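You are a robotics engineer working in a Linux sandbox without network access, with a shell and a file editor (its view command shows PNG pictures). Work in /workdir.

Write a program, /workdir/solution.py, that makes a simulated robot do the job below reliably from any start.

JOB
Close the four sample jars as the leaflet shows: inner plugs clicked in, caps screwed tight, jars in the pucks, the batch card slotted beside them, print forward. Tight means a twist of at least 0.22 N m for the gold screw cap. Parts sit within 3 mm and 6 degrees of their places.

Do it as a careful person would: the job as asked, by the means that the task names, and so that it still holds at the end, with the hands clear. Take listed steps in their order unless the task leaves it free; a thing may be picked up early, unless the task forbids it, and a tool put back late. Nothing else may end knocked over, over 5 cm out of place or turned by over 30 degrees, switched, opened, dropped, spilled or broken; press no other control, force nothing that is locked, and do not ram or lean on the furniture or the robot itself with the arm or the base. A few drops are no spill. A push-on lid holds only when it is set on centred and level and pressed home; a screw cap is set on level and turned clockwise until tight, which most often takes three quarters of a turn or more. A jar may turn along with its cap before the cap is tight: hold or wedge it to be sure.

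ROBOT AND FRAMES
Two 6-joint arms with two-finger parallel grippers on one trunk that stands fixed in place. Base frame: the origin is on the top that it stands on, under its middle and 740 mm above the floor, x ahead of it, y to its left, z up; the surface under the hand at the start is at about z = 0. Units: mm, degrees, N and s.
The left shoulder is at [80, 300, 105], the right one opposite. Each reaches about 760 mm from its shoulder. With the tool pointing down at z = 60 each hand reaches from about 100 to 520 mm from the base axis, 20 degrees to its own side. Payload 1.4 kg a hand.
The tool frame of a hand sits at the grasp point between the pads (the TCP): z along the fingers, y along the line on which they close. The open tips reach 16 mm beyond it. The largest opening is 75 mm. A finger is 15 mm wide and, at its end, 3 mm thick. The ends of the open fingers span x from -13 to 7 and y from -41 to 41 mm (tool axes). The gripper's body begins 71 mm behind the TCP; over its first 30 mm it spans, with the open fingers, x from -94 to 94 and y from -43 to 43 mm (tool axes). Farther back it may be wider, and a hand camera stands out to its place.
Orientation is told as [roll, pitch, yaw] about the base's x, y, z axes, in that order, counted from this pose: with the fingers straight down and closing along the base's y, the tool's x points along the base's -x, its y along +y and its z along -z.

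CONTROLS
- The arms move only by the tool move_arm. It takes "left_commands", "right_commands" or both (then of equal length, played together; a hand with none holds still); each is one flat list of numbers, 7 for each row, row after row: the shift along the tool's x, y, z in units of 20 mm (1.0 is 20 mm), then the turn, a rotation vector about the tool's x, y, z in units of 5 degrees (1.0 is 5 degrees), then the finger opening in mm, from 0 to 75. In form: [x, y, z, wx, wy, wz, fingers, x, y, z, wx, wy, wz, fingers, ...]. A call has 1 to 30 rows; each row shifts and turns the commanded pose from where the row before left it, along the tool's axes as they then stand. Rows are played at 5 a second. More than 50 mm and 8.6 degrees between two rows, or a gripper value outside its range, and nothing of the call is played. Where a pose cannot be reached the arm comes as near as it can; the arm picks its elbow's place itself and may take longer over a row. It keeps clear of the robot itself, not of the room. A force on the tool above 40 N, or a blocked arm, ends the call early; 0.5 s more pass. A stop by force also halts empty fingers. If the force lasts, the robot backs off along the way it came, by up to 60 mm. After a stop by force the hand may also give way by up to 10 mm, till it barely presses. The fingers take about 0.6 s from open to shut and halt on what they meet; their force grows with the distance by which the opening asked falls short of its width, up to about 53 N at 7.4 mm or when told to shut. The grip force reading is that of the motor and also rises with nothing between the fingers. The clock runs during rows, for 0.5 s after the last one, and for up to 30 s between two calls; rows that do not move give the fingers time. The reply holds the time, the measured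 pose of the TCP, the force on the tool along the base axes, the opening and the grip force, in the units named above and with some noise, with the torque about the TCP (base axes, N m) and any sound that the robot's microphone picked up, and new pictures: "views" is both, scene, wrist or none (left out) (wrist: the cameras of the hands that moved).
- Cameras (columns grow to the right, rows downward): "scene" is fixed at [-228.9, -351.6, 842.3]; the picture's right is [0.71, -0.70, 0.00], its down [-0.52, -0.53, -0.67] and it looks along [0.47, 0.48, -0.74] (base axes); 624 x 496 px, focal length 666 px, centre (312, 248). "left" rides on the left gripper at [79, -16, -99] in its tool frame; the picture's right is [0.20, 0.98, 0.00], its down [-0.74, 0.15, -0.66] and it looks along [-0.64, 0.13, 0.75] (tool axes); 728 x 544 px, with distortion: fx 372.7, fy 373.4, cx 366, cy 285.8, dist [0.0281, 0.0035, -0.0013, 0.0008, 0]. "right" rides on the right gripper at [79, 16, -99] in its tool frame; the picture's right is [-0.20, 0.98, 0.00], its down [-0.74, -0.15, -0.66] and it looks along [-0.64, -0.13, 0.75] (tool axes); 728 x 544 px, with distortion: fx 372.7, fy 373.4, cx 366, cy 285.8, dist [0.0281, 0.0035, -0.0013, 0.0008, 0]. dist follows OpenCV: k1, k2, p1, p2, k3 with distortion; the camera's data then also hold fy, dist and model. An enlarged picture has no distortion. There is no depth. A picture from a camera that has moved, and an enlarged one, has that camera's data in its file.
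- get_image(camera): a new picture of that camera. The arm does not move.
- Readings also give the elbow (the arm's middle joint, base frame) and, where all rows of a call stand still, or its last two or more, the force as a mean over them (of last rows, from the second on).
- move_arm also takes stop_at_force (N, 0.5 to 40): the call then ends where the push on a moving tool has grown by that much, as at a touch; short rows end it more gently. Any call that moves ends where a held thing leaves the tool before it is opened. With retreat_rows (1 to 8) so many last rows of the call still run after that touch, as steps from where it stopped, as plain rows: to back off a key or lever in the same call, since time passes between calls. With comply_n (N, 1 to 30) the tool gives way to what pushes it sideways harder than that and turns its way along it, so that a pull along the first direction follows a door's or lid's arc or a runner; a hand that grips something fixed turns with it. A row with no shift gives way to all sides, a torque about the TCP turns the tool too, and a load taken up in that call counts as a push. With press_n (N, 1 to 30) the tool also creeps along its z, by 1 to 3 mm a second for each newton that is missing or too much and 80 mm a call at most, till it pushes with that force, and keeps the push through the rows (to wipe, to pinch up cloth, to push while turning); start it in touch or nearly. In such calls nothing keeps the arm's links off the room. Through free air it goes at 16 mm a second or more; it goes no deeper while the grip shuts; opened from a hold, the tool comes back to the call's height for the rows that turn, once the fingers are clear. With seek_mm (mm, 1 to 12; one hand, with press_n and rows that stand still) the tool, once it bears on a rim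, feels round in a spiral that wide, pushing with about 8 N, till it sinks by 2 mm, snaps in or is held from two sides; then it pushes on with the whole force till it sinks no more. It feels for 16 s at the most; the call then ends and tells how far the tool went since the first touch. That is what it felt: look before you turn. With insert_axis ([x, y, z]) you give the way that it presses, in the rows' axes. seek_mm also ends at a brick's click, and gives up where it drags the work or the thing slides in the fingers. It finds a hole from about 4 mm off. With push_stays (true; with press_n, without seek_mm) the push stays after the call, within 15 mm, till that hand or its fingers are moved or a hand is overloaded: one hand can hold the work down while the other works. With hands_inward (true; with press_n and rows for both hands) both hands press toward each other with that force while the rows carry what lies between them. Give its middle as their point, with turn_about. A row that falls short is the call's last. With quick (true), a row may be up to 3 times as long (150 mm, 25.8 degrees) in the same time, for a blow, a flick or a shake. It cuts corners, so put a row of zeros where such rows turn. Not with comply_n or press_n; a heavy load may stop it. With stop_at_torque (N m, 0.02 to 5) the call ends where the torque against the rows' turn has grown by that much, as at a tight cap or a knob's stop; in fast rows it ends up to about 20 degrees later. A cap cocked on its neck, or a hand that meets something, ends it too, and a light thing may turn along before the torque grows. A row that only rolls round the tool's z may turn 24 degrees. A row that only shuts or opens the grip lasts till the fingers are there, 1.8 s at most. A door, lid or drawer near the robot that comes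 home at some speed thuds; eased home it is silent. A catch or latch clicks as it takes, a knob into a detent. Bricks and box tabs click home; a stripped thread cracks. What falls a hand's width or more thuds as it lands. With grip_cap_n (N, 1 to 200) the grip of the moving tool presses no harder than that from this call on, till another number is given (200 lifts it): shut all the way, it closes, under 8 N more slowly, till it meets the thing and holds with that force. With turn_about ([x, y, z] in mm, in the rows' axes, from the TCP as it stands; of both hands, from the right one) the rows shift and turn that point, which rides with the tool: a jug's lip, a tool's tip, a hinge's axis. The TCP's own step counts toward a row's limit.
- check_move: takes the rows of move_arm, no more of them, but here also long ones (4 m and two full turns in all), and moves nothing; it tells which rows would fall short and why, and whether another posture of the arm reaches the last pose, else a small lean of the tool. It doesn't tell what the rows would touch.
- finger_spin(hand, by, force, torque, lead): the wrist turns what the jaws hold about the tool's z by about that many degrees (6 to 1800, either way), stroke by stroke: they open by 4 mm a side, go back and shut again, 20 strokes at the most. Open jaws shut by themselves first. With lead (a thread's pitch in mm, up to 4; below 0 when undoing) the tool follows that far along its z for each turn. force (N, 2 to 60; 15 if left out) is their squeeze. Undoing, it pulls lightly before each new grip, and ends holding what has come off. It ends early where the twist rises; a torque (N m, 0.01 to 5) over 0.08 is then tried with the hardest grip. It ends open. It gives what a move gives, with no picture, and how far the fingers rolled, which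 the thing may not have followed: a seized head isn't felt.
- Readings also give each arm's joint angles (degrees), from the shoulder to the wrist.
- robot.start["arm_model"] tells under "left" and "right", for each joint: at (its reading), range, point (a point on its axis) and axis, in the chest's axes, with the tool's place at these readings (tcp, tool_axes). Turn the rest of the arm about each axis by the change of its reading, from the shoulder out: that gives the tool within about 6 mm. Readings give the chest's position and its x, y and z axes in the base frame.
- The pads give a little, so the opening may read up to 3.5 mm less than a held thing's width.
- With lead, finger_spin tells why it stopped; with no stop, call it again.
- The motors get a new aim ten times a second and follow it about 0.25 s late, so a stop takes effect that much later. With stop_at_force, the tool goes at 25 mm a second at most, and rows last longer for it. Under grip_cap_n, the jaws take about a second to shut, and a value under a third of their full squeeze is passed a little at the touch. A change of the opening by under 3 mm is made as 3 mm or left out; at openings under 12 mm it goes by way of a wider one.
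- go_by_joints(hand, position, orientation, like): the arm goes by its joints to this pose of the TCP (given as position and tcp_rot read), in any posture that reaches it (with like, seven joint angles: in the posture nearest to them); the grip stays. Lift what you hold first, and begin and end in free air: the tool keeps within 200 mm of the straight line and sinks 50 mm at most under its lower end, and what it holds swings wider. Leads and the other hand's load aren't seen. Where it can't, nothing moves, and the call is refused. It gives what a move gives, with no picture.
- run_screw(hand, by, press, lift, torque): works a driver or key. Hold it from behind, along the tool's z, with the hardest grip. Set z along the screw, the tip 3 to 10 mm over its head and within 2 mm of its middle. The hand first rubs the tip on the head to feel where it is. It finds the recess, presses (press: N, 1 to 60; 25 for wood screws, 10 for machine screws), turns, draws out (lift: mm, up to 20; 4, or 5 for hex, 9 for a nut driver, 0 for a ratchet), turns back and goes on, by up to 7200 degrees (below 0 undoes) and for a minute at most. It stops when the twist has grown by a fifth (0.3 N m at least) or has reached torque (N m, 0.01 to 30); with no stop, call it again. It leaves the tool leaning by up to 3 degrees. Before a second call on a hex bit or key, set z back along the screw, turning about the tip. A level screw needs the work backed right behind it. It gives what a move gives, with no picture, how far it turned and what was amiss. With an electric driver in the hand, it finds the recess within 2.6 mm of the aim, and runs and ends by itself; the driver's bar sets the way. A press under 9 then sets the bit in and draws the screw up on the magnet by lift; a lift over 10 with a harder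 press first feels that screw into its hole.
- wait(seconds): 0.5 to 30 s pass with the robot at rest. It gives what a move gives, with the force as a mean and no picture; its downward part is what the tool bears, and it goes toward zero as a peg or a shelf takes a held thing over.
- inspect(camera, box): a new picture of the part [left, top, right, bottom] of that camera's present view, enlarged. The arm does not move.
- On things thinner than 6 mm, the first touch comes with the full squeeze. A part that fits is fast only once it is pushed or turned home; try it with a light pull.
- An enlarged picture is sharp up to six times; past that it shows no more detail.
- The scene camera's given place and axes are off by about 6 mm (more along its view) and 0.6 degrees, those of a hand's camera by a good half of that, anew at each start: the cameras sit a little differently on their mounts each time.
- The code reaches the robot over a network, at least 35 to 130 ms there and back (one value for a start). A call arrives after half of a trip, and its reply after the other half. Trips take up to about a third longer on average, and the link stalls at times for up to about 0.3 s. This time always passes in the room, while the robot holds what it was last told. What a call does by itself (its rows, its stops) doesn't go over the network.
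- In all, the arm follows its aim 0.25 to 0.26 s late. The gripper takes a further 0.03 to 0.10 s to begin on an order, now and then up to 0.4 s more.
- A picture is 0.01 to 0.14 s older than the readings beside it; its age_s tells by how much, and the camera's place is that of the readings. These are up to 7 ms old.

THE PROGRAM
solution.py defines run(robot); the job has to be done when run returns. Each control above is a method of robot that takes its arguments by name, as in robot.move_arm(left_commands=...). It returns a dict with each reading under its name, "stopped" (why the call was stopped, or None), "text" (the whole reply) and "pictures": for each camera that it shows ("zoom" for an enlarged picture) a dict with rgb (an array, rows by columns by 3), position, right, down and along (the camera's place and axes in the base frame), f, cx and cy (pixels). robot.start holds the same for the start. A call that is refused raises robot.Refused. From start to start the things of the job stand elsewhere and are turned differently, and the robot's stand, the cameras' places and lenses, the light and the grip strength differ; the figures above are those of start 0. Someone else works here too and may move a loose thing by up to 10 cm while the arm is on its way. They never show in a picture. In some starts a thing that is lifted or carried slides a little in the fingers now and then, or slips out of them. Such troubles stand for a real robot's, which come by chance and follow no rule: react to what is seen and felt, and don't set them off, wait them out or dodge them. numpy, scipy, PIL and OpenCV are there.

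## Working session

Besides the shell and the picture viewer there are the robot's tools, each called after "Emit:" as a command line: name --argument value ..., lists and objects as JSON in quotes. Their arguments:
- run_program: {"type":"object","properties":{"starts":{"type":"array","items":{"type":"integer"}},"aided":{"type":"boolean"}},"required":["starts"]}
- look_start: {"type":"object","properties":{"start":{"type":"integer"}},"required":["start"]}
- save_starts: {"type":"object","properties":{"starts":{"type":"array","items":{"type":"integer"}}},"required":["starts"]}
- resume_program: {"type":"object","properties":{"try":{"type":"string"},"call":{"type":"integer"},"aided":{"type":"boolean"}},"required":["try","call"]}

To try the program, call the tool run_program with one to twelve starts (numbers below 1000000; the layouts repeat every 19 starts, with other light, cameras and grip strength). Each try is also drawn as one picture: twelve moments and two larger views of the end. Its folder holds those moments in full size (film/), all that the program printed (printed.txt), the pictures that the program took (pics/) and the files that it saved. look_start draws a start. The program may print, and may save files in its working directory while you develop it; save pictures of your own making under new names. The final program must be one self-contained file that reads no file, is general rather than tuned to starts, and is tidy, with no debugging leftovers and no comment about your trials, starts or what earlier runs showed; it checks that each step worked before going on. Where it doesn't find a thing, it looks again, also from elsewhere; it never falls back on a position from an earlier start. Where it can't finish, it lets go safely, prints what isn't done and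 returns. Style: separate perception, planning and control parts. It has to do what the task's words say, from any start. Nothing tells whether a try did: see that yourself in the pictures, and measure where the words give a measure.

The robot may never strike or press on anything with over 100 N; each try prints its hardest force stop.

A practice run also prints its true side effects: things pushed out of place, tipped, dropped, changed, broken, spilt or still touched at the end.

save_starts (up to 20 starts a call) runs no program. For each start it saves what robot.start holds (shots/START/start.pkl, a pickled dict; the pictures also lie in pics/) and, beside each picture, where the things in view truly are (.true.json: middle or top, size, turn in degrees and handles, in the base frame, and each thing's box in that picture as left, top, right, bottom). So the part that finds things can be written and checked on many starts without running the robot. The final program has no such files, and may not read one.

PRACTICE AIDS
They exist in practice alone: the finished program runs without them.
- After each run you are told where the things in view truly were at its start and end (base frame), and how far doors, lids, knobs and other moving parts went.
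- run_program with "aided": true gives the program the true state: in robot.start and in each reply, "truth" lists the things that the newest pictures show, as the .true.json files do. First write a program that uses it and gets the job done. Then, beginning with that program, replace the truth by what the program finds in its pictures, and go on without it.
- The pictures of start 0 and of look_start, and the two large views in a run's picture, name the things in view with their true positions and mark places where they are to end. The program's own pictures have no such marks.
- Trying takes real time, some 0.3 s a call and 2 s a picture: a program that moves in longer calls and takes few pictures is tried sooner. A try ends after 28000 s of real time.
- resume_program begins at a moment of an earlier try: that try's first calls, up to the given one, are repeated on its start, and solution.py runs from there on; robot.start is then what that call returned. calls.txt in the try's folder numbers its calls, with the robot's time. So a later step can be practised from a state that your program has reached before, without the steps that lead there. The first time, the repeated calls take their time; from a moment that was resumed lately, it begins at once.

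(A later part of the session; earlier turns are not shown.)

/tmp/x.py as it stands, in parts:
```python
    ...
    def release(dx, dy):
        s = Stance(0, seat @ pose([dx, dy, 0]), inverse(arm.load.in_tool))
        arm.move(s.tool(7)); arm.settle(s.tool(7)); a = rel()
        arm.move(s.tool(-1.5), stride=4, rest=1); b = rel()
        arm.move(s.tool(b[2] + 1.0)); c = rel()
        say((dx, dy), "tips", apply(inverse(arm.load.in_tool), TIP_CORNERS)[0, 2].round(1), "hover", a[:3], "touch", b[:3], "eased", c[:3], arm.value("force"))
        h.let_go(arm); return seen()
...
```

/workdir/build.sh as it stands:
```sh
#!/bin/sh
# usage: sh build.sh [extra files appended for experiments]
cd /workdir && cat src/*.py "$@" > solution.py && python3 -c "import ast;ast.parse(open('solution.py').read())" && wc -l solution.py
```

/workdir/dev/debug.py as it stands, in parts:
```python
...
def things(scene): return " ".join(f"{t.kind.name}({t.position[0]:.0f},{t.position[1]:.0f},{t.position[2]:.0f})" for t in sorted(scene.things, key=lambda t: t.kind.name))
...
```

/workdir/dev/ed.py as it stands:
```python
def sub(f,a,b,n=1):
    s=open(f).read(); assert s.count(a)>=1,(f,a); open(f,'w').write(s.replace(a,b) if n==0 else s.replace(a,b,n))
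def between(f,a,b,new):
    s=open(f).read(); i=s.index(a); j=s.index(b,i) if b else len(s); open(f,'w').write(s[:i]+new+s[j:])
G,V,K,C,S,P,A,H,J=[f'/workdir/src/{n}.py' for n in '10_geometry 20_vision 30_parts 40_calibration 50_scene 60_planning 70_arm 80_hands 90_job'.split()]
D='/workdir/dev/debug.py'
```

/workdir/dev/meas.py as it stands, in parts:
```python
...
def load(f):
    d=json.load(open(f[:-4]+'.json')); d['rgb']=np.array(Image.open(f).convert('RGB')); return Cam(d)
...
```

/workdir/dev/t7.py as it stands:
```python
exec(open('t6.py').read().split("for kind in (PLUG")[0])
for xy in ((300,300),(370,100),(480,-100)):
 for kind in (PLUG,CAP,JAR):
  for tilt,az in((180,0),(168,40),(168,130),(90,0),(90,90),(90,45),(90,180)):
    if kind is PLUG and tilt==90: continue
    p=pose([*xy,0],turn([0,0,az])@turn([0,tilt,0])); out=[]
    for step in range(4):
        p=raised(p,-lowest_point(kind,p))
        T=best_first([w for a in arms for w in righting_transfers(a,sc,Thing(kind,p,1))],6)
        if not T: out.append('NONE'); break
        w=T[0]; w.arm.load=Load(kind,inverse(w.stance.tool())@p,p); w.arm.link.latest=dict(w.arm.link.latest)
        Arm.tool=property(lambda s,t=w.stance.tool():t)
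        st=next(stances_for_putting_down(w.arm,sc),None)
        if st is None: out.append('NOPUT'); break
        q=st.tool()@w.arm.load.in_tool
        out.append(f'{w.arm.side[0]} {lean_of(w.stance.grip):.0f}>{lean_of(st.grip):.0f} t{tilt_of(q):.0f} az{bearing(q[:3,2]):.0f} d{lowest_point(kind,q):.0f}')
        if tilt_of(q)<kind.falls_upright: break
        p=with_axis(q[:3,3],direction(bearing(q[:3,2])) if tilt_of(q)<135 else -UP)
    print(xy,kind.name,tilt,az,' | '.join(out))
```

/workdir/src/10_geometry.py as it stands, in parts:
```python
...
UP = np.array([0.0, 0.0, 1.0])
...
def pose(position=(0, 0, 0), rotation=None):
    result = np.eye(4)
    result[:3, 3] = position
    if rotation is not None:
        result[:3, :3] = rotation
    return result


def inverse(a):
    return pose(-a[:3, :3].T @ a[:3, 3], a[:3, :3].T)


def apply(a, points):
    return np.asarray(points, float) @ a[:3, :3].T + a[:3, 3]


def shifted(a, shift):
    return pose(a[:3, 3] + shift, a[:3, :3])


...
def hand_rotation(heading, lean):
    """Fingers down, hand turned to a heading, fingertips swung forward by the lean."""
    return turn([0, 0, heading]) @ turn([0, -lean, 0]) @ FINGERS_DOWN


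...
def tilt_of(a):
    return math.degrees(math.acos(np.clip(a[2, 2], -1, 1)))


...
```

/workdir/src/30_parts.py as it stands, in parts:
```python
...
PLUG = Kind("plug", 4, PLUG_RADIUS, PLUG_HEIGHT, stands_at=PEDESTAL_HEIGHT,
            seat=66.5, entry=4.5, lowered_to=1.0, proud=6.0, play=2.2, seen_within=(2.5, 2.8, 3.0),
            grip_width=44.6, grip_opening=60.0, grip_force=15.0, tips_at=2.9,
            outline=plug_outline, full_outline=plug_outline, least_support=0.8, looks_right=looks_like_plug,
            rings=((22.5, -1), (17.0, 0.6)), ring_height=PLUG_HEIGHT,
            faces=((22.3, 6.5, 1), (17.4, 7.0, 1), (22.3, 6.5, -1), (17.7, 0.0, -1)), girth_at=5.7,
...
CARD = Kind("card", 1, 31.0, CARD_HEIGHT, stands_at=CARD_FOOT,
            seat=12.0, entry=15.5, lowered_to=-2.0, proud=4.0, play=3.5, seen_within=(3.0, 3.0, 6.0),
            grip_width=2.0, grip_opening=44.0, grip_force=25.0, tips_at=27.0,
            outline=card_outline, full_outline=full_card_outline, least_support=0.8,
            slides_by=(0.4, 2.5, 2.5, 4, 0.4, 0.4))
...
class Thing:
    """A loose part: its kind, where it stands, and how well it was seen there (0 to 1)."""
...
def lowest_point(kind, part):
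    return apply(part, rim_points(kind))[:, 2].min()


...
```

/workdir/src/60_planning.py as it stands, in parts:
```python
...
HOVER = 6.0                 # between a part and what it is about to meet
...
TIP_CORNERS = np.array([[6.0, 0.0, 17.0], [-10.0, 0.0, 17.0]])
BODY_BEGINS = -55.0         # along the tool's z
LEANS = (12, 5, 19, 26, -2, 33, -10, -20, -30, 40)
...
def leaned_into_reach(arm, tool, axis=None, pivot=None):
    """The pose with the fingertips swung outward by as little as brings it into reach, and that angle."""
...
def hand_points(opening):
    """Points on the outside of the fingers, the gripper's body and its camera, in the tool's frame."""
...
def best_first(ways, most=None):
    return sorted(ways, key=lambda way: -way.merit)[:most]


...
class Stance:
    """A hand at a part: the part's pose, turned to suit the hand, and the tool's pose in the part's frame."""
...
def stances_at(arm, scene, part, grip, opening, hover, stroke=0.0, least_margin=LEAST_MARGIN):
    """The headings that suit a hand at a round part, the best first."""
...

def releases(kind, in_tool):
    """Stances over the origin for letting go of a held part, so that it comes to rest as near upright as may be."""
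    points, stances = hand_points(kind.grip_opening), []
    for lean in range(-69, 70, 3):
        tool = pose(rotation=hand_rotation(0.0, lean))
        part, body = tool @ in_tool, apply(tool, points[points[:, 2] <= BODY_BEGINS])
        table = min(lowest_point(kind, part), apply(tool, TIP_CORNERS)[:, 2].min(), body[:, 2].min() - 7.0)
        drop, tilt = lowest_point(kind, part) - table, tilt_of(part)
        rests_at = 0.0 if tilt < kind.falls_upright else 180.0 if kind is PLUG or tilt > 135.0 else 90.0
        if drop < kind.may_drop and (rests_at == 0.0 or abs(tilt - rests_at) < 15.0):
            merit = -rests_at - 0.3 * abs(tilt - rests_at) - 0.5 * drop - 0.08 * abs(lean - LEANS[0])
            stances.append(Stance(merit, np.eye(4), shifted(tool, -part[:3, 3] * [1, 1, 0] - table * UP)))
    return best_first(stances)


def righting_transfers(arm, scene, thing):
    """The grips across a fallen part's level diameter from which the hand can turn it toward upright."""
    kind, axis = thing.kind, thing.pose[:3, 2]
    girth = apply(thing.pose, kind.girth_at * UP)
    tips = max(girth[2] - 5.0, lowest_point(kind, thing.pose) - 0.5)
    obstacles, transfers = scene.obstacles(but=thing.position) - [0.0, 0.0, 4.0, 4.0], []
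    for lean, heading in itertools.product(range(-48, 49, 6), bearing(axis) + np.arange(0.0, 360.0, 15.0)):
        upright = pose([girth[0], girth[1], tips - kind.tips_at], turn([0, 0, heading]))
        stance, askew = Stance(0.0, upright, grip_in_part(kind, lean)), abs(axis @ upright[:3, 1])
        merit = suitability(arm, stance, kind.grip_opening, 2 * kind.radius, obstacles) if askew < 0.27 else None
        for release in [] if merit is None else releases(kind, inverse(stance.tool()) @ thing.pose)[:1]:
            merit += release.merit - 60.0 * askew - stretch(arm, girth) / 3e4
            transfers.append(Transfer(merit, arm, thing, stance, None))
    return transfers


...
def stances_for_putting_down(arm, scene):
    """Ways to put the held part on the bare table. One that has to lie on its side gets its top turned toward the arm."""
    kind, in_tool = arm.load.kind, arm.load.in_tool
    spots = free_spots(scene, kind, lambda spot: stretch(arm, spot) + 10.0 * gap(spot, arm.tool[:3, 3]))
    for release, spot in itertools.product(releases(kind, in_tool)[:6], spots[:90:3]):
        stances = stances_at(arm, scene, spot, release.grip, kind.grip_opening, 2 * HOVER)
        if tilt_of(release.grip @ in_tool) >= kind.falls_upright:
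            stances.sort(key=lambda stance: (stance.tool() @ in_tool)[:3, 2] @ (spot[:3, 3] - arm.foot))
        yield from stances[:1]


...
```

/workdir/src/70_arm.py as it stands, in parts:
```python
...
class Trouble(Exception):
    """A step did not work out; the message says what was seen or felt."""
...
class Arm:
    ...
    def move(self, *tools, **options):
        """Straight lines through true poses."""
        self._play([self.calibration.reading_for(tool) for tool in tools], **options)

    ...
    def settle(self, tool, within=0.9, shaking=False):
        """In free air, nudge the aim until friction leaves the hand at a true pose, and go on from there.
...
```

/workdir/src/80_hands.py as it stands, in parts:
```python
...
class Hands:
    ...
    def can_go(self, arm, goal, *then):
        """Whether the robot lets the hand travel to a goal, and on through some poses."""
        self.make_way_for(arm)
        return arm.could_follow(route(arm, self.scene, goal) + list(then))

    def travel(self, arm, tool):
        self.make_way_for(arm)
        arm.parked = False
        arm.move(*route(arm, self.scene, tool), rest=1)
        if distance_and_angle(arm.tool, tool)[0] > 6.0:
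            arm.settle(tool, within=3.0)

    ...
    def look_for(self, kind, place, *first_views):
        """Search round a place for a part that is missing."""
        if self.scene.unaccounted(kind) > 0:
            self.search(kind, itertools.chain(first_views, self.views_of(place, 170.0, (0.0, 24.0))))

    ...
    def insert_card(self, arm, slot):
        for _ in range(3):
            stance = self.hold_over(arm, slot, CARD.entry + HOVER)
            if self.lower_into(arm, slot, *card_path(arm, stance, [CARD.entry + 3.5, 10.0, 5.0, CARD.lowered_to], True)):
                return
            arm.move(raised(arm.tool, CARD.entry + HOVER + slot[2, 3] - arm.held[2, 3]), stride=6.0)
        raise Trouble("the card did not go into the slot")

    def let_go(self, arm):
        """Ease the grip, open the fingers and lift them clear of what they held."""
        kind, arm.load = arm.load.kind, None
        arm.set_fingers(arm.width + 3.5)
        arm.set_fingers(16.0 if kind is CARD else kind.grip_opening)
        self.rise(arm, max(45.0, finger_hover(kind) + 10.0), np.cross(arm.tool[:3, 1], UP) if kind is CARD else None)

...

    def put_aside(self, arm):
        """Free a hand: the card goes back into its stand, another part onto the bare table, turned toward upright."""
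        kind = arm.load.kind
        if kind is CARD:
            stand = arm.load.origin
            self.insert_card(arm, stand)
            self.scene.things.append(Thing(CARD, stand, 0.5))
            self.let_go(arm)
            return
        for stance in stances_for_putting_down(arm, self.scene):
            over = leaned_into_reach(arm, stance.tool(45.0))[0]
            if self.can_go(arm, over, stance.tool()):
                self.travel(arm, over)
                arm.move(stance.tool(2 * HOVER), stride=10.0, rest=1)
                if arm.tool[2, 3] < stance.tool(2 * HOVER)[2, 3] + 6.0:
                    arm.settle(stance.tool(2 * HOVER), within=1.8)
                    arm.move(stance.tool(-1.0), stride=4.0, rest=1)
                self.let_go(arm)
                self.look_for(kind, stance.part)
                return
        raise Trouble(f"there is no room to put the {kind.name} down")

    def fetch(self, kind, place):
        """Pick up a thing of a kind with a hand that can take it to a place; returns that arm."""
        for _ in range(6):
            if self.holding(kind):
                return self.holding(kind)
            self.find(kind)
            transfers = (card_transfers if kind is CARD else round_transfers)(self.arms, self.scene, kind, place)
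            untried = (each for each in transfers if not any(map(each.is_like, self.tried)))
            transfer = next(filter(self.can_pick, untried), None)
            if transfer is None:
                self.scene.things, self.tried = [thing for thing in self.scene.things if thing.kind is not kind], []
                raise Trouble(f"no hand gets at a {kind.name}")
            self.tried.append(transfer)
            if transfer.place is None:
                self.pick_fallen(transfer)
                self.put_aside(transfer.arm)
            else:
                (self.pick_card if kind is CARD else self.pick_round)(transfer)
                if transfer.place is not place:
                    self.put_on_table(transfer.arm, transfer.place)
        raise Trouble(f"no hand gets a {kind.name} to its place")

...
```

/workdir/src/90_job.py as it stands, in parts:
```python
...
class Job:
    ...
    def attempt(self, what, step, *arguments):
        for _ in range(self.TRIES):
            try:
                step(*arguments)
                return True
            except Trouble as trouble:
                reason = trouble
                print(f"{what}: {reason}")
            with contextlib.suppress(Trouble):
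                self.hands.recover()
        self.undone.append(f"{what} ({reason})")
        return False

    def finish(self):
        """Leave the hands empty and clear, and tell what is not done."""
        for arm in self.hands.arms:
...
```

```bash
cd /workdir/dev; cat ed.py; cat > /tmp/e1.py <<'EOF'
import sys; sys.path.insert(0,'/workdir/dev')
from ed import *
between(P, 'def releases(kind, in_tool):', 'def righting_transfers', '''def release(kind, in_tool, lean):
    """The stance over the origin in which a leaning hand, or the part in it, just meets the table.

    Its merit tells how near upright the part will come to rest, and is endlessly low where it would tumble.
    """
    tool, points = pose(rotation=hand_rotation(0.0, lean)), hand_points(kind.grip_opening)
    part, body = tool @ in_tool, apply(tool, points[points[:, 2] <= BODY_BEGINS])
    table = min(lowest_point(kind, part), apply(tool, TIP_CORNERS)[:, 2].min(), body[:, 2].min() - 7.0)
    drop, tilt = lowest_point(kind, part) - table, tilt_of(part)
    rests_at = 0.0 if tilt < kind.falls_upright else 180.0 if kind is PLUG or tilt > 135.0 else 90.0
    merit = -rests_at - 0.3 * abs(tilt - rests_at) - 0.5 * drop - 0.08 * abs(lean - LEANS[0])
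    tumbles = drop >= kind.may_drop or (rests_at > 0.0 and abs(tilt - rests_at) >= 15.0)
    return Stance(-math.inf if tumbles else merit, np.eye(4), shifted(tool, -part[:3, 3] * [1, 1, 0] - table * UP))


def releases(kind, in_tool):
    """The stances for letting go of a held part, those first that leave it nearest to upright."""
    stances = (release(kind, in_tool, lean) for lean in range(-69, 70, 3))
    return best_first(stance for stance in stances if stance.merit > -math.inf)


''')
sub(P, '''        for release in [] if merit is None else releases(kind, inverse(stance.tool()) @ thing.pose)[:1]:
            merit += release.merit - 60.0''', '''        for way in [] if merit is None else releases(kind, inverse(stance.tool()) @ thing.pose)[:1]:
            merit += way.merit - 60.0''')
sub(P, '''    for release, spot in itertools.product(releases(kind, in_tool)[:6], spots[:90:3]):
        stances = stances_at(arm, scene, spot, release.grip, kind.grip_opening, 2 * HOVER)
        if tilt_of(release.grip @ in_tool) >= kind.falls_upright:''', '''    ways = releases(kind, in_tool)[:6] + [release(kind, in_tool, LEANS[0])]
    for way, spot in itertools.product(ways, spots[:90:3]):
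        stances = stances_at(arm, scene, spot, way.grip, kind.grip_opening, 2 * HOVER)
        if tilt_of(way.grip @ in_tool) >= kind.falls_upright:''')
between(H, '    def put_aside(self, arm):', '    def fetch(self', '''    def put_card_back(self, arm):
        stand = arm.load.origin
        self.insert_card(arm, stand)
        self.scene.things.append(Thing(CARD, stand, 0.5))
        self.let_go(arm)

    def put_aside(self, arm):
        """Free a hand: its part goes onto the bare table, turned toward upright as far as the grip allows."""
        kind = arm.load.kind
        for stance in stances_for_putting_down(arm, self.scene):
            over, low = leaned_into_reach(arm, stance.tool(45.0))[0], stance.tool(2 * HOVER)
            if self.can_go(arm, over, stance.tool()):
                self.travel(arm, over)
                with contextlib.suppress(Trouble):
                    arm.move(low, stride=10.0, rest=1)
                    if arm.tool[2, 3] < low[2, 3] + 6.0:
                        arm.settle(low, within=1.8)
                        arm.move(stance.tool(-1.0), stride=4.0, rest=1)
                if arm.load:
                    self.let_go(arm)
                    self.look_for(kind, stance.part)
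                return
        raise Trouble(f"there is no room to put the {kind.name} down")

''')
sub(J, '''            with contextlib.suppress(Trouble):
                if arm.load:
                    self.hands.put_aside(arm)
''', '''            with contextlib.suppress(Trouble):
                if arm.load and arm.load.kind is CARD:
                    self.hands.put_card_back(arm)
            with contextlib.suppress(Trouble):
                if arm.load:
                    self.hands.put_aside(arm)
''')
EOF
python3 /tmp/e1.py; cd /workdir; sed -n 260,480p src/30_parts.py
```

```text
def sub(f,a,b,n=1):
    s=open(f).read(); assert s.count(a)>=1,(f,a); open(f,'w').write(s.replace(a,b) if n==0 else s.replace(a,b,n))
def between(f,a,b,new):
    s=open(f).read(); i=s.index(a); j=s.index(b,i) if b else len(s); open(f,'w').write(s[:i]+new+s[j:])
G,V,K,C,S,P,A,H,J=[f'/workdir/src/{n}.py' for n in '10_geometry 20_vision 30_parts 40_calibration 50_scene 60_planning 70_arm 80_hands 90_job'.split()]
D='/workdir/dev/debug.py'
            outline=card_outline, full_outline=full_card_outline, least_support=0.8,
            slides_by=(0.4, 2.5, 2.5, 4, 0.4, 0.4))
KINDS = (JAR, PLUG, CAP, CARD)


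@dataclass(eq=False)
class Thing:
    """A loose part: its kind, where it stands, and how well it was seen there (0 to 1)."""
    kind: object
    pose: np.ndarray
    quality: float

    @property
    def position(self):
        return self.pose[:3, 3]

    @property
    def middle(self):
        return apply(self.pose, self.kind.height / 2 * UP)

    @property
    def stands(self):
        """Whether it stands upright, on the table or as it was laid out; else it has fallen."""
        return self.kind is CARD or (tilt_of(self.pose) < 0.1 and self.position[2] in (0.0, self.kind.stands_at))


def as_standing(kind, part):
    """A measured pose, made exact if it is about that of a standing part."""
    heights = [height for height in (0.0, kind.stands_at) if abs(part[2, 3] - height) < 4.0 and tilt_of(part) < 4.5]
    return levelled(part, heights[0]) if heights else part


def table_colour(view):
    """The commonest colour of the work area, which is mostly bare table in front of the rack."""
    top = TopView(view, 0.0, WORK_AREA, 6.0)
    in_front = top.shown & (top.points[..., 0] < 370.0)
    colours = top.colour[in_front if in_front.sum() > 300 else top.shown]
    if len(colours) < 20:
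        return np.median(view.image.reshape(-1, 3), 0)
    features = np.c_[np.log(brightness(colours) + 8) / 0.25, warmth(colours) / 0.06]
    some = features[::max(1, len(features) // 150)]
    near = np.linalg.norm(features[:, None] - some, axis=2) < 1
    return np.median(colours[near[:, near.sum(0).argmax()]], 0)


def at_one_place(a, b):
    return gap(a.middle, b.middle) < 35.0


def in_one_pose(a, b):
    return np.linalg.norm(a.middle - b.middle) < 6.0 and a.pose[:3, 2] @ b.pose[:3, 2] > 0.98


def distinct(things, alike=at_one_place):
    """Of things that are alike, the best seen."""
    kept = []
    for thing in sorted(things, key=lambda t: -t.quality):
        if not any(alike(thing, other) for other in kept):
            kept.append(thing)
    return kept


def sighting_quality(view, fit):
    """Near things seen steeply from above are the best known; 0 for those too far off to trust."""
    way = view.pose[:3, 3] - (view.pose @ fit.in_camera)[:3, 3]
    distance = np.linalg.norm(way)
    return fit.support * (1 - distance / 1500) if distance < 520 and way[2] > 0.5 * distance else 0.0


def area_around(point, half):
    return (max(WORK_AREA[0], point[0] - half), min(WORK_AREA[1], point[0] + half),
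            max(WORK_AREA[2], point[1] - half), min(WORK_AREA[3], point[1] + half))


def find_round_parts(view, kind, area, height, most=16):
    """All upright parts of a kind that stand at a height in an area of the picture."""
    table, fitter, things = table_colour(view), EdgeFitter(view, kind.outline), []
    top = TopView(view, height + kind.ring_height, area)
    for point in top.peaks(top.ring_response(kind.rings), 0.17, most):
        guess = fitter.search(inverse(view.pose) @ pose([point[0], point[1], height]), (18, 18, 0), 1.5)
        fit = fitter.refine(guess, spread(3, 3, 1.0, 0.4, 0.4, 0.01), reaches=(4.0, 3.0, 2.0, 1.5))
        found = view.pose @ fit.in_camera
        if fit.good(kind.least_support, 45) and sighting_quality(view, fit) and kind.looks_right(view, found, table):
            things.append(Thing(kind, levelled(found, height), sighting_quality(view, fit)))
    return distinct(things)


def rim_points(kind):
    """Points round the underside and the top of a part."""
    if kind is CARD:
        return np.array([[0.0, y, z] for y in range(-30, 31, 10) for z in (0.0, CARD_HEIGHT)])
    return np.concatenate([Outline.circle(z * UP, kind.radius, count=12).points for z in (0.0, kind.height)])


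def lowest_point(kind, part):
    return apply(part, rim_points(kind))[:, 2].min()


def bears_out(view, kind, fit, table):
    """Whether a fit with all freedoms is close, sees enough of a face to tell the pose, and has the right colours."""
    part = view.pose @ fit.in_camera
    eye = eye_of(view, part)
    return fit.good(0.72, 70) and abs(eye[2]) > 0.25 * np.linalg.norm(eye) and kind.looks_right(view, part, table)


def find_fallen_parts(view, kind):
    """Every reading of a picture as a round part of a kind that turns a face to the camera, however it lies."""
    table, fitter, things = table_colour(view), EdgeFitter(view, kind.full_outline), []
    circles = [circle for ellipse in find_ellipses(view, brightness(table)) for circle in circles_behind(view, *ellipse)]
    for (middle, normal), (radius, height, side) in itertools.product(circles, kind.faces):
        guess = with_axis(radius * middle, side * normal) @ pose(-height * UP)
        part = view.pose @ guess
        if -25.0 < lowest_point(kind, part) < STACK_TOP + 25.0 and kind.looks_right(view, part, table):
            fit = fitter.refine(guess, spread(8, 8, 8, 8, 8, 0.01), reaches=(4.0, 3.0, 2.0, 2.0, 1.5))
            part = view.pose @ fit.in_camera
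            if (bears_out(view, kind, fit, table) and sighting_quality(view, fit)
                    and -8.0 < lowest_point(kind, part) < STACK_TOP + 5.0):
                things.append(Thing(kind, as_standing(kind, part), sighting_quality(view, fit)))
    return things


def rack_candidate(view, table):
    """The best place for four rings in a row with the black slot at their right end, and its score."""
    top = TopView(view, PUCK_TOP, RACK_AREA, 3.0)
    rings = top.ring_response(((37.0, -1), (28.0, 1)))
    black = top.shown & (brightness(TopView(view, SLOT_TOP - 6, RACK_AREA, 3.0).colour) < 0.45 * brightness(table))
    black = cv2.blur(black.astype(np.float32), (17, 3))
    candidates = []
    for yaw in np.arange(-30.0, 30.1, 1.5):
        def seen_from_middle(field_, place):
            dx, dy, _ = turn([0, 0, yaw]) @ place / top.cell
            return cv2.warpAffine(field_, np.float32([[1, 0, -dy], [0, 1, -dx]]), field_.shape[::-1])
        score = sum(seen_from_middle(rings, puck) for puck in PUCKS) + 0.25 * seen_from_middle(black, SLOT)
        cell = np.unravel_index(score.argmax(), score.shape)
        candidates.append((score[cell], pose(top.points[cell] * [1, 1, 0], turn([0, 0, yaw]))))
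    return max(candidates, key=lambda c: c[0])


def find_rack(view):
    """The rack in the picture of a camera whose tilt is known only to several degrees."""
    table, tilted, guesses = table_colour(view), copy.copy(view), []
    for tilt in itertools.product(np.arange(-7.5, 7.6, 2.5), repeat=2):
        if math.hypot(*tilt) < 8.0:
            tilted.pose = turned_about(view.pose, view.pose[:3, 3], [*tilt, 0])
            score, rack = rack_candidate(tilted, table)
            guesses.append((score, inverse(tilted.pose) @ rack))
    fitter = EdgeFitter(view, rack_outline)
    fits = [fitter.refine(guess, spread(8, 8, 15, 3, 3, 3), reaches=(7.0, 5.0, 5.0, 4.0, 3.0, 2.0, 2.0, 1.5))
            for _, guess in sorted(guesses, key=lambda g: -g[0])[:4]]
    best = max(fits, key=lambda fit: fit.count)
    tops = view.pixels(apply(best.in_camera, np.array(PUCKS) + PUCK_TOP * UP))
    block = view.pixels(apply(best.in_camera, [SLOT + [4.5, y, SLOT_TOP - 4] for y in range(-24, 25, 6)]))
    block = view.sample(block[view.shows(block)])
    if len(block) >= 4:
        in_step = np.median(brightness(block)) < 0.6 * brightness(table)
    else:
        in_step = view.shows(tops, border=20).all()
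    return best if in_step and best.good(0.72, 300) else None


def is_yellow(colours, table):
    """Which colours have far less blue than the grey table, but about as much green."""
    green = np.log((colours[..., 1] + 8.0) / (colours[..., 0] + 8.0) * (table[0] + 8.0) / (table[1] + 8.0))
    return (warmth(colours) - warmth(table) > 0.8) & (green > -0.45)


def find_card(view, area):
    """The card in its stand: the upright rectangle that best covers a yellow patch.

    Its x axis points from the face that bears the white bar code label to the plain one.
    """
    table = table_colour(view)
    yellow = is_yellow(view.image, table) & ~view.hidden
    black = brightness(view.image) < 0.5 * brightness(table)
    top = TopView(view, CARD_FOOT + 48, area, 2.0)
    pixels = np.clip(view.project(top.points), 0, view.size - 1).astype(int)
    patch = cv2.GaussianBlur((yellow[pixels[..., 1], pixels[..., 0]] & top.shown).astype(np.float32), (0, 0), 4.0)

    def grid(ys, zs):
        return np.array([[0, y, z] for y in ys for z in zs], float)
    face = grid(np.linspace(-27.5, 27.5, 9), np.linspace(44, 67, 5))
    beside = np.r_[grid((-34, 34), np.linspace(26, 68, 7)), grid(np.linspace(-28, 28, 9), (76,))]
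    stand = grid(np.linspace(-32, 32, 9), (0, 8))
    shifts = np.array([[x, y, 0] for x in range(-24, 25, 3) for y in range(-24, 25, 3)], float)

    def share(mask, points):
        pixels = view.project(points)
        shown = view.shows(pixels)
        index = np.clip(pixels, 0, view.size - 1).round().astype(int)
        return (mask[index[..., 1], index[..., 0]] & shown).sum(-1) / np.maximum(shown.sum(-1), 0.6 * shown.shape[-1])

    candidates = []
    for point in top.peaks(patch, 0.15, 10):
        places = shifts + [point[0], point[1], CARD_FOOT]
        for yaw in range(-90, 90, 6):
            at = [places[:, None] + points @ turn([0, 0, yaw]).T for points in (face, beside, stand)]
            score = share(yellow, at[0]) - share(yellow, at[1]) + share(black, at[2])
            candidates.append((score.max(), pose(places[score.argmax()], turn([0, 0, yaw]))))
    score, guess = max(candidates, key=lambda c: c[0], default=(0, None))
    if score < 1.15:
        return []
    fitter = EdgeFitter(view, card_outline)
    fit = fitter.refine(inverse(view.pose) @ guess, spread(4, 4, 0.5, 0.3, 0.5, 8), reaches=(7.0, 5.0, 4.0, 3.0, 2.0, 1.5))
    if not fit.good(0.8, 60) or not sighting_quality(view, fit):
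        return []
    found = levelled(view.pose @ fit.in_camera, CARD_FOOT)
    eye = apply(inverse(found), view.pose[:3, 3])
    if abs(eye[0]) < 0.25 * np.linalg.norm(eye):
        return []
    printed = share(~yellow & ~view.hidden, apply(found, grid(range(-16, 17, 2), (26, 28, 30)))) > 0.3
    if printed != (eye[0] < 0):
        found = found @ pose(rotation=turn([0, 0, 180]))
    return [Thing(CARD, found, sighting_quality(view, fit))]


def find_standing_parts(view, kind):
    area = area_around(view.pose[:3, 3], 450.0)
    if kind is CARD:
        return find_card(view, area)
    return [thing for height in {kind.stands_at, 0.0} for thing in find_round_parts(view, kind, area, height)]
```

```bash
cd /workdir; grep -n "put_aside\|releases\|release(" dev/debug.py dev/t7.py src/*.py | cut -c1-160; sh build.sh dev/debug.py dev/x_drop.py
```

```text
src/60_planning.py:225:def release(kind, in_tool, lean):
src/60_planning.py:240:def releases(kind, in_tool):
src/60_planning.py:242:    stances = (release(kind, in_tool, lean) for lean in range(-69, 70, 3))
src/60_planning.py:256:        for way in [] if merit is None else releases(kind, inverse(stance.tool()) @ thing.pose)[:1]:
src/60_planning.py:275:    ways = releases(kind, in_tool)[:6] + [release(kind, in_tool, LEANS[0])]
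src/80_hands.py:301:    def put_aside(self, arm):
src/80_hands.py:334:                self.put_aside(transfer.arm)
src/80_hands.py:347:                self.put_aside(arm)
src/90_job.py:54:                    self.hands.put_aside(arm)
2470 solution.py
```

Emit:
run_program --starts '[108,109,110,111,112,113]' --aided true

```text
start 108: the program ran to its end; ended at 1311 s after 909 calls; force stops 0; side effects: none; picture: runs/053_start108/film.png
truly, at the start (base frame, mm): sample jar middle [295.0, 91.0, 21.0], turned -120.0 degrees; sample jar middle [303.0, 207.0, 21.0], turned -102.0 degrees; sample jar middle [119.0, 110.0, 21.0], turned 134.0 degrees; sample jar middle [296.0, -7.0, 21.0], turned 9.0 degrees; batch card middle [450.0, -233.0, 47.0], turned -112.0 degrees; white inner plug middle [276.0, 398.0, 24.0], turned -107.0 degrees; gold screw cap middle [182.0, -62.0, 11.0], turned 31.0 degrees; white inner plug middle [257.0, 335.0, 24.0], turned -107.0 degrees; gold screw cap middle [126.0, -173.0, 11.0], turned -26.0 degrees; white inner plug middle [339.0, 379.0, 24.0], turned -107.0 degrees; gold screw cap middle [276.0, -86.0, 11.0], turned -88.0 degrees; white inner plug middle [320.0, 316.0, 24.0], turned -107.0 degrees; gold screw cap middle [222.0, -180.0, 11.0], turned -98.0 degrees; card stand middle [450.0, -233.0, 14.0], turned -112.0 degrees; plug board middle [298.0, 357.0, 10.0], turned -107.0 degrees; leaflet middle [649.0, 95.0, 133.0], turned -89.0 degrees
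truly, at the end (base frame, mm): sample jar middle [420.0, 182.0, 51.0], turned -151.0 degrees; sample jar middle [419.0, 266.0, 51.0], turned -46.0 degrees; sample jar middle [419.0, 98.0, 51.0], turned 125.0 degrees; sample jar middle [421.0, 15.0, 51.0], turned -16.0 degrees; batch card middle [450.0, -233.0, 47.0], turned -112.0 degrees; gold screw cap middle [419.0, 266.0, 70.0], turned 49.0 degrees; gold screw cap middle [421.0, 15.0, 71.0], turned -177.0 degrees; gold screw cap middle [420.0, 182.0, 70.0], turned 137.0 degrees; gold screw cap middle [419.0, 98.0, 70.0], turned 45.0 degrees; plug board middle [298.0, 357.0, 10.0], turned -107.0 degrees; card stand middle [450.0, -233.0, 14.0], turned -112.0 degrees

start 109: the program ran to its end; ended at 954 s after 637 calls; force stops 0; side effects: none; picture: runs/053_start109/film.png
truly, at the start (base frame, mm): sample jar middle [234.0, 332.0, 21.0], turned 86.0 degrees; sample jar middle [292.0, 241.0, 21.0], turned 4.0 degrees; sample jar middle [178.0, 173.0, 21.0], turned -93.0 degrees; sample jar middle [316.0, 138.0, 21.0], turned -163.0 degrees; batch card middle [514.0, -51.0, 47.0], turned -92.0 degrees; white inner plug middle [268.0, 521.0, 24.0], turned -112.0 degrees; gold screw cap middle [222.0, 88.0, 11.0], turned -110.0 degrees; white inner plug middle [244.0, 460.0, 24.0], turned -112.0 degrees; gold screw cap middle [116.0, 77.0, 11.0], turned -99.0 degrees; white inner plug middle [329.0, 496.0, 24.0], turned -112.0 degrees; gold screw cap middle [352.0, -3.0, 11.0], turned 85.0 degrees; white inner plug middle [305.0, 435.0, 24.0], turned -112.0 degrees; gold screw cap middle [216.0, -100.0, 11.0], turned 150.0 degrees; plug board middle [286.0, 478.0, 10.0],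 turned -112.0 degrees; card stand middle [514.0, -51.0, 14.0], turned -92.0 degrees
truly, at the end (base frame, mm): sample jar middle [420.0, 165.0, 51.0], turned 32.0 degrees; sample jar middle [419.0, 416.0, 51.0], turned 55.0 degrees; sample jar middle [419.0, 248.0, 51.0], turned -135.0 degrees; sample jar middle [419.0, 332.0, 51.0], turned 170.0 degrees; batch card middle [514.0, -51.0, 47.0], turned -92.0 degrees; gold screw cap middle [419.0, 416.0, 70.0], turned -130.0 degrees; gold screw cap middle [419.0, 332.0, 70.0], turned -78.0 degrees; gold screw cap middle [419.0, 248.0, 70.0], turned 79.0 degrees; gold screw cap middle [420.0, 165.0, 70.0], turned -77.0 degrees; plug board middle [286.0, 478.0, 10.0], turned -112.0 degrees

start 110: the program ran to its end; ended at 1332 s after 860 calls; force stops 0; side effects: sj plug0 on the floor; picture: runs/053_start110/film.png
truly, at the start (base frame, mm): sample jar middle [245.0, 99.0, 21.0], turned -82.0 degrees; sample jar middle [169.0, 66.0, 21.0], turned -171.0 degrees; batch card middle [481.0, -341.0, 47.0], turned -74.0 degrees; white inner plug middle [253.0, 308.0, 24.0], turned -89.0 degrees; gold screw cap middle [178.0, -104.0, 11.0], turned -68.0 degrees; white inner plug middle [254.0, 242.0, 24.0], turned -89.0 degrees; gold screw cap middle [265.0, -375.0, 11.0], turned -152.0 degrees; white inner plug middle [319.0, 309.0, 24.0], turned -89.0 degrees; gold screw cap middle [280.0, -182.0, 11.0], turned -67.0 degrees; white inner plug middle [320.0, 243.0, 24.0], turned -89.0 degrees; gold screw cap middle [378.0, -315.0, 11.0], turned -92.0 degrees; card stand middle [481.0, -341.0, 14.0], turned -74.0 degrees; plug board middle [287.0, 276.0, 10.0], turned -89.0 degrees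; leaflet middle [617.0, 83.0, 133.0], turned -80.0 degrees; red tote middle [700.0, 520.0, 45.0], turned -86.0 degrees
truly, at the end (base frame, mm): sample jar middle [419.0, 83.0, 51.0], turned -68.0 degrees; sample jar middle [420.0, -85.0, 51.0], turned 44.0 degrees; sample jar middle [421.0, 166.0, 51.0], turned -168.0 degrees; sample jar middle [420.0, -2.0, 51.0], turned -68.0 degrees; batch card middle [481.0, -341.0, 47.0], turned -74.0 degrees; gold screw cap middle [421.0, 166.0, 71.0], turned -75.0 degrees; white inner plug middle [420.0, -2.0, 70.0], turned -115.0 degrees; gold screw cap middle [420.0, -2.0, 71.0], turned -108.0 degrees; gold screw cap middle [419.0, 83.0, 70.0], turned 32.0 degrees; gold screw cap middle [400.0, -298.0, 11.0], turned -79.0 degrees; plug board middle [287.0, 276.0, 10.0], turned -89.0 degrees; card stand middle [481.0, -341.0, 14.0], turned -74.0 degrees

start 111: the program ran to its end; ended at 1303 s after 885 calls; force stops 0; side effects: none; picture: runs/053_start111/film.png
truly, at the start (base frame, mm): sample jar middle [217.0, 106.0, 21.0], turned -93.0 degrees; sample jar middle [300.0, 65.0, 21.0], turned -68.0 degrees; sample jar middle [204.0, -22.0, 21.0], turned -29.0 degrees; sample jar middle [321.0, -49.0, 21.0], turned -145.0 degrees; batch card middle [537.0, -290.0, 47.0], turned -97.0 degrees; gold screw cap middle [209.0, -203.0, 11.0], turned -66.0 degrees; white inner plug middle [192.0, 198.0, 24.0], turned -90.0 degrees; gold screw cap middle [175.0, -313.0, 11.0], turned 60.0 degrees; white inner plug middle [259.0, 264.0, 24.0], turned -90.0 degrees; gold screw cap middle [310.0, -199.0, 11.0], turned 162.0 degrees; gold screw cap middle [435.0, -311.0, 11.0], turned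 99.0 degrees; card stand middle [537.0, -290.0, 14.0], turned -97.0 degrees; plug board middle [225.0, 231.0, 10.0], turned -90.0 degrees; leaflet middle [596.0, 0.0, 133.0], turned -90.0 degrees; red tote middle [700.0, 520.0, 45.0], turned -86.0 degrees
truly, at the end (base frame, mm): sample jar middle [421.0, 166.0, 51.0], turned -97.0 degrees; sample jar middle [420.0, 81.0, 51.0], turned -78.0 degrees; sample jar middle [421.0, -1.0, 51.0], turned -45.0 degrees; sample jar middle [421.0, -85.0, 51.0], turned -136.0 degrees; batch card middle [537.0, -290.0, 47.0], turned -97.0 degrees; white inner plug middle [421.0, -1.0, 70.0], turned -169.0 degrees; gold screw cap middle [421.0, -1.0, 71.0], turned -50.0 degrees; white inner plug middle [421.0, -85.0, 70.0], turned -23.0 degrees; gold screw cap middle [421.0, -85.0, 70.0], turned 158.0 degrees; gold screw cap middle [421.0, 166.0, 70.0], turned -138.0 degrees; gold screw cap middle [420.0, 81.0, 70.0], turned 117.0 degrees; plug board middle [225.0, 231.0, 10.0], turned -90.0 degrees; card stand middle [537.0, -290.0, 14.0], turned -97.0 degrees

start 112: the program ran to its end; ended at 1828 s after 1234 calls; force stops 0; side effects: none; picture: runs/053_start112/film.png
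truly, at the start (base frame, mm): sample jar middle [164.0, 140.0, 21.0], turned -168.0 degrees; sample jar middle [290.0, 93.0, 21.0], turned -80.0 degrees; sample jar middle [123.0, 49.0, 21.0], turned 178.0 degrees; sample jar middle [304.0, 11.0, 21.0], turned 19.0 degrees; batch card middle [459.0, -244.0, 47.0], turned -112.0 degrees; white inner plug middle [217.0, 322.0, 24.0], turned -80.0 degrees; gold screw cap middle [214.0, -149.0, 11.0], turned -141.0 degrees; white inner plug middle [229.0, 257.0, 24.0], turned -80.0 degrees; gold screw cap middle [104.0, -108.0, 11.0], turned 108.0 degrees; white inner plug middle [282.0, 334.0, 24.0], turned -80.0 degrees; gold screw cap middle [341.0, -107.0, 11.0], turned 100.0 degrees; white inner plug middle [294.0, 269.0, 24.0], turned -80.0 degrees; gold screw cap middle [336.0, -193.0, 11.0], turned -78.0 degrees; card stand middle [459.0, -244.0, 14.0], turned -112.0 degrees; plug board middle [256.0, 295.0, 10.0], turned -80.0 degrees; leaflet middle [661.0, 45.0, 133.0], turned -85.0 degrees
truly, at the end (base frame, mm): sample jar middle [420.0, 99.0, 51.0], turned -176.0 degrees; sample jar middle [421.0, 182.0, 51.0], turned -166.0 degrees; sample jar middle [420.0, 267.0, 51.0], turned -162.0 degrees; sample jar middle [419.0, 13.0, 51.0], turned 6.0 degrees; batch card middle [459.0, -244.0, 47.0], turned -112.0 degrees; gold screw cap middle [420.0, 267.0, 70.0], turned 176.0 degrees; gold screw cap middle [421.0, 182.0, 70.0], turned 144.0 degrees; gold screw cap middle [420.0, 99.0, 70.0], turned -146.0 degrees; gold screw cap middle [419.0, 13.0, 70.0], turned -111.0 degrees; plug board middle [256.0, 295.0, 10.0], turned -80.0 degrees; card stand middle [459.0, -244.0, 14.0], turned -112.0 degrees

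start 113: the program ran to its end; ended at 1349 s after 891 calls; force stops 0; side effects: none; picture: runs/053_start113/film.png
truly, at the start (base frame, mm): sample jar middle [138.0, 125.0, 21.0], turned -34.0 degrees; sample jar middle [303.0, 139.0, 21.0], turned 59.0 degrees; sample jar middle [175.0, 34.0, 21.0], turned 61.0 degrees; sample jar middle [310.0, -22.0, 21.0], turned -11.0 degrees; batch card middle [541.0, -206.0, 47.0], turned -96.0 degrees; white inner plug middle [236.0, 336.0, 24.0], turned -81.0 degrees; gold screw cap middle [221.0, -106.0, 11.0], turned -45.0 degrees; white inner plug middle [246.0, 271.0, 24.0], turned -81.0 degrees; gold screw cap middle [231.0, -200.0, 11.0], turned 147.0 degrees; white inner plug middle [301.0, 347.0, 24.0], turned -81.0 degrees; gold screw cap middle [452.0, -190.0, 11.0], turned 20.0 degrees; white inner plug middle [312.0, 282.0, 24.0], turned -81.0 degrees; gold screw cap middle [386.0, -310.0, 11.0], turned -167.0 degrees; plug board middle [274.0, 309.0, 10.0], turned -81.0 degrees; card stand middle [541.0, -206.0, 14.0], turned -96.0 degrees; leaflet middle [652.0, 132.0, 133.0], turned -110.0 degrees
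truly, at the end (base frame, mm): sample jar middle [421.0, 98.0, 51.0], turned -4.0 degrees; sample jar middle [421.0, 182.0, 51.0], turned 12.0 degrees; sample jar middle [420.0, 267.0, 51.0], turned 67.0 degrees; sample jar middle [420.0, 15.0, 51.0], turned -141.0 degrees; batch card middle [541.0, -206.0, 47.0], turned -96.0 degrees; gold screw cap middle [420.0, 267.0, 70.0], turned -33.0 degrees; gold screw cap middle [421.0, 182.0, 70.0], turned -176.0 degrees; gold screw cap middle [420.0, 15.0, 71.0], turned 11.0 degrees; gold screw cap middle [421.0, 98.0, 70.0], turned -15.0 degrees; plug board middle [274.0, 309.0, 10.0], turned -81.0 degrees
```

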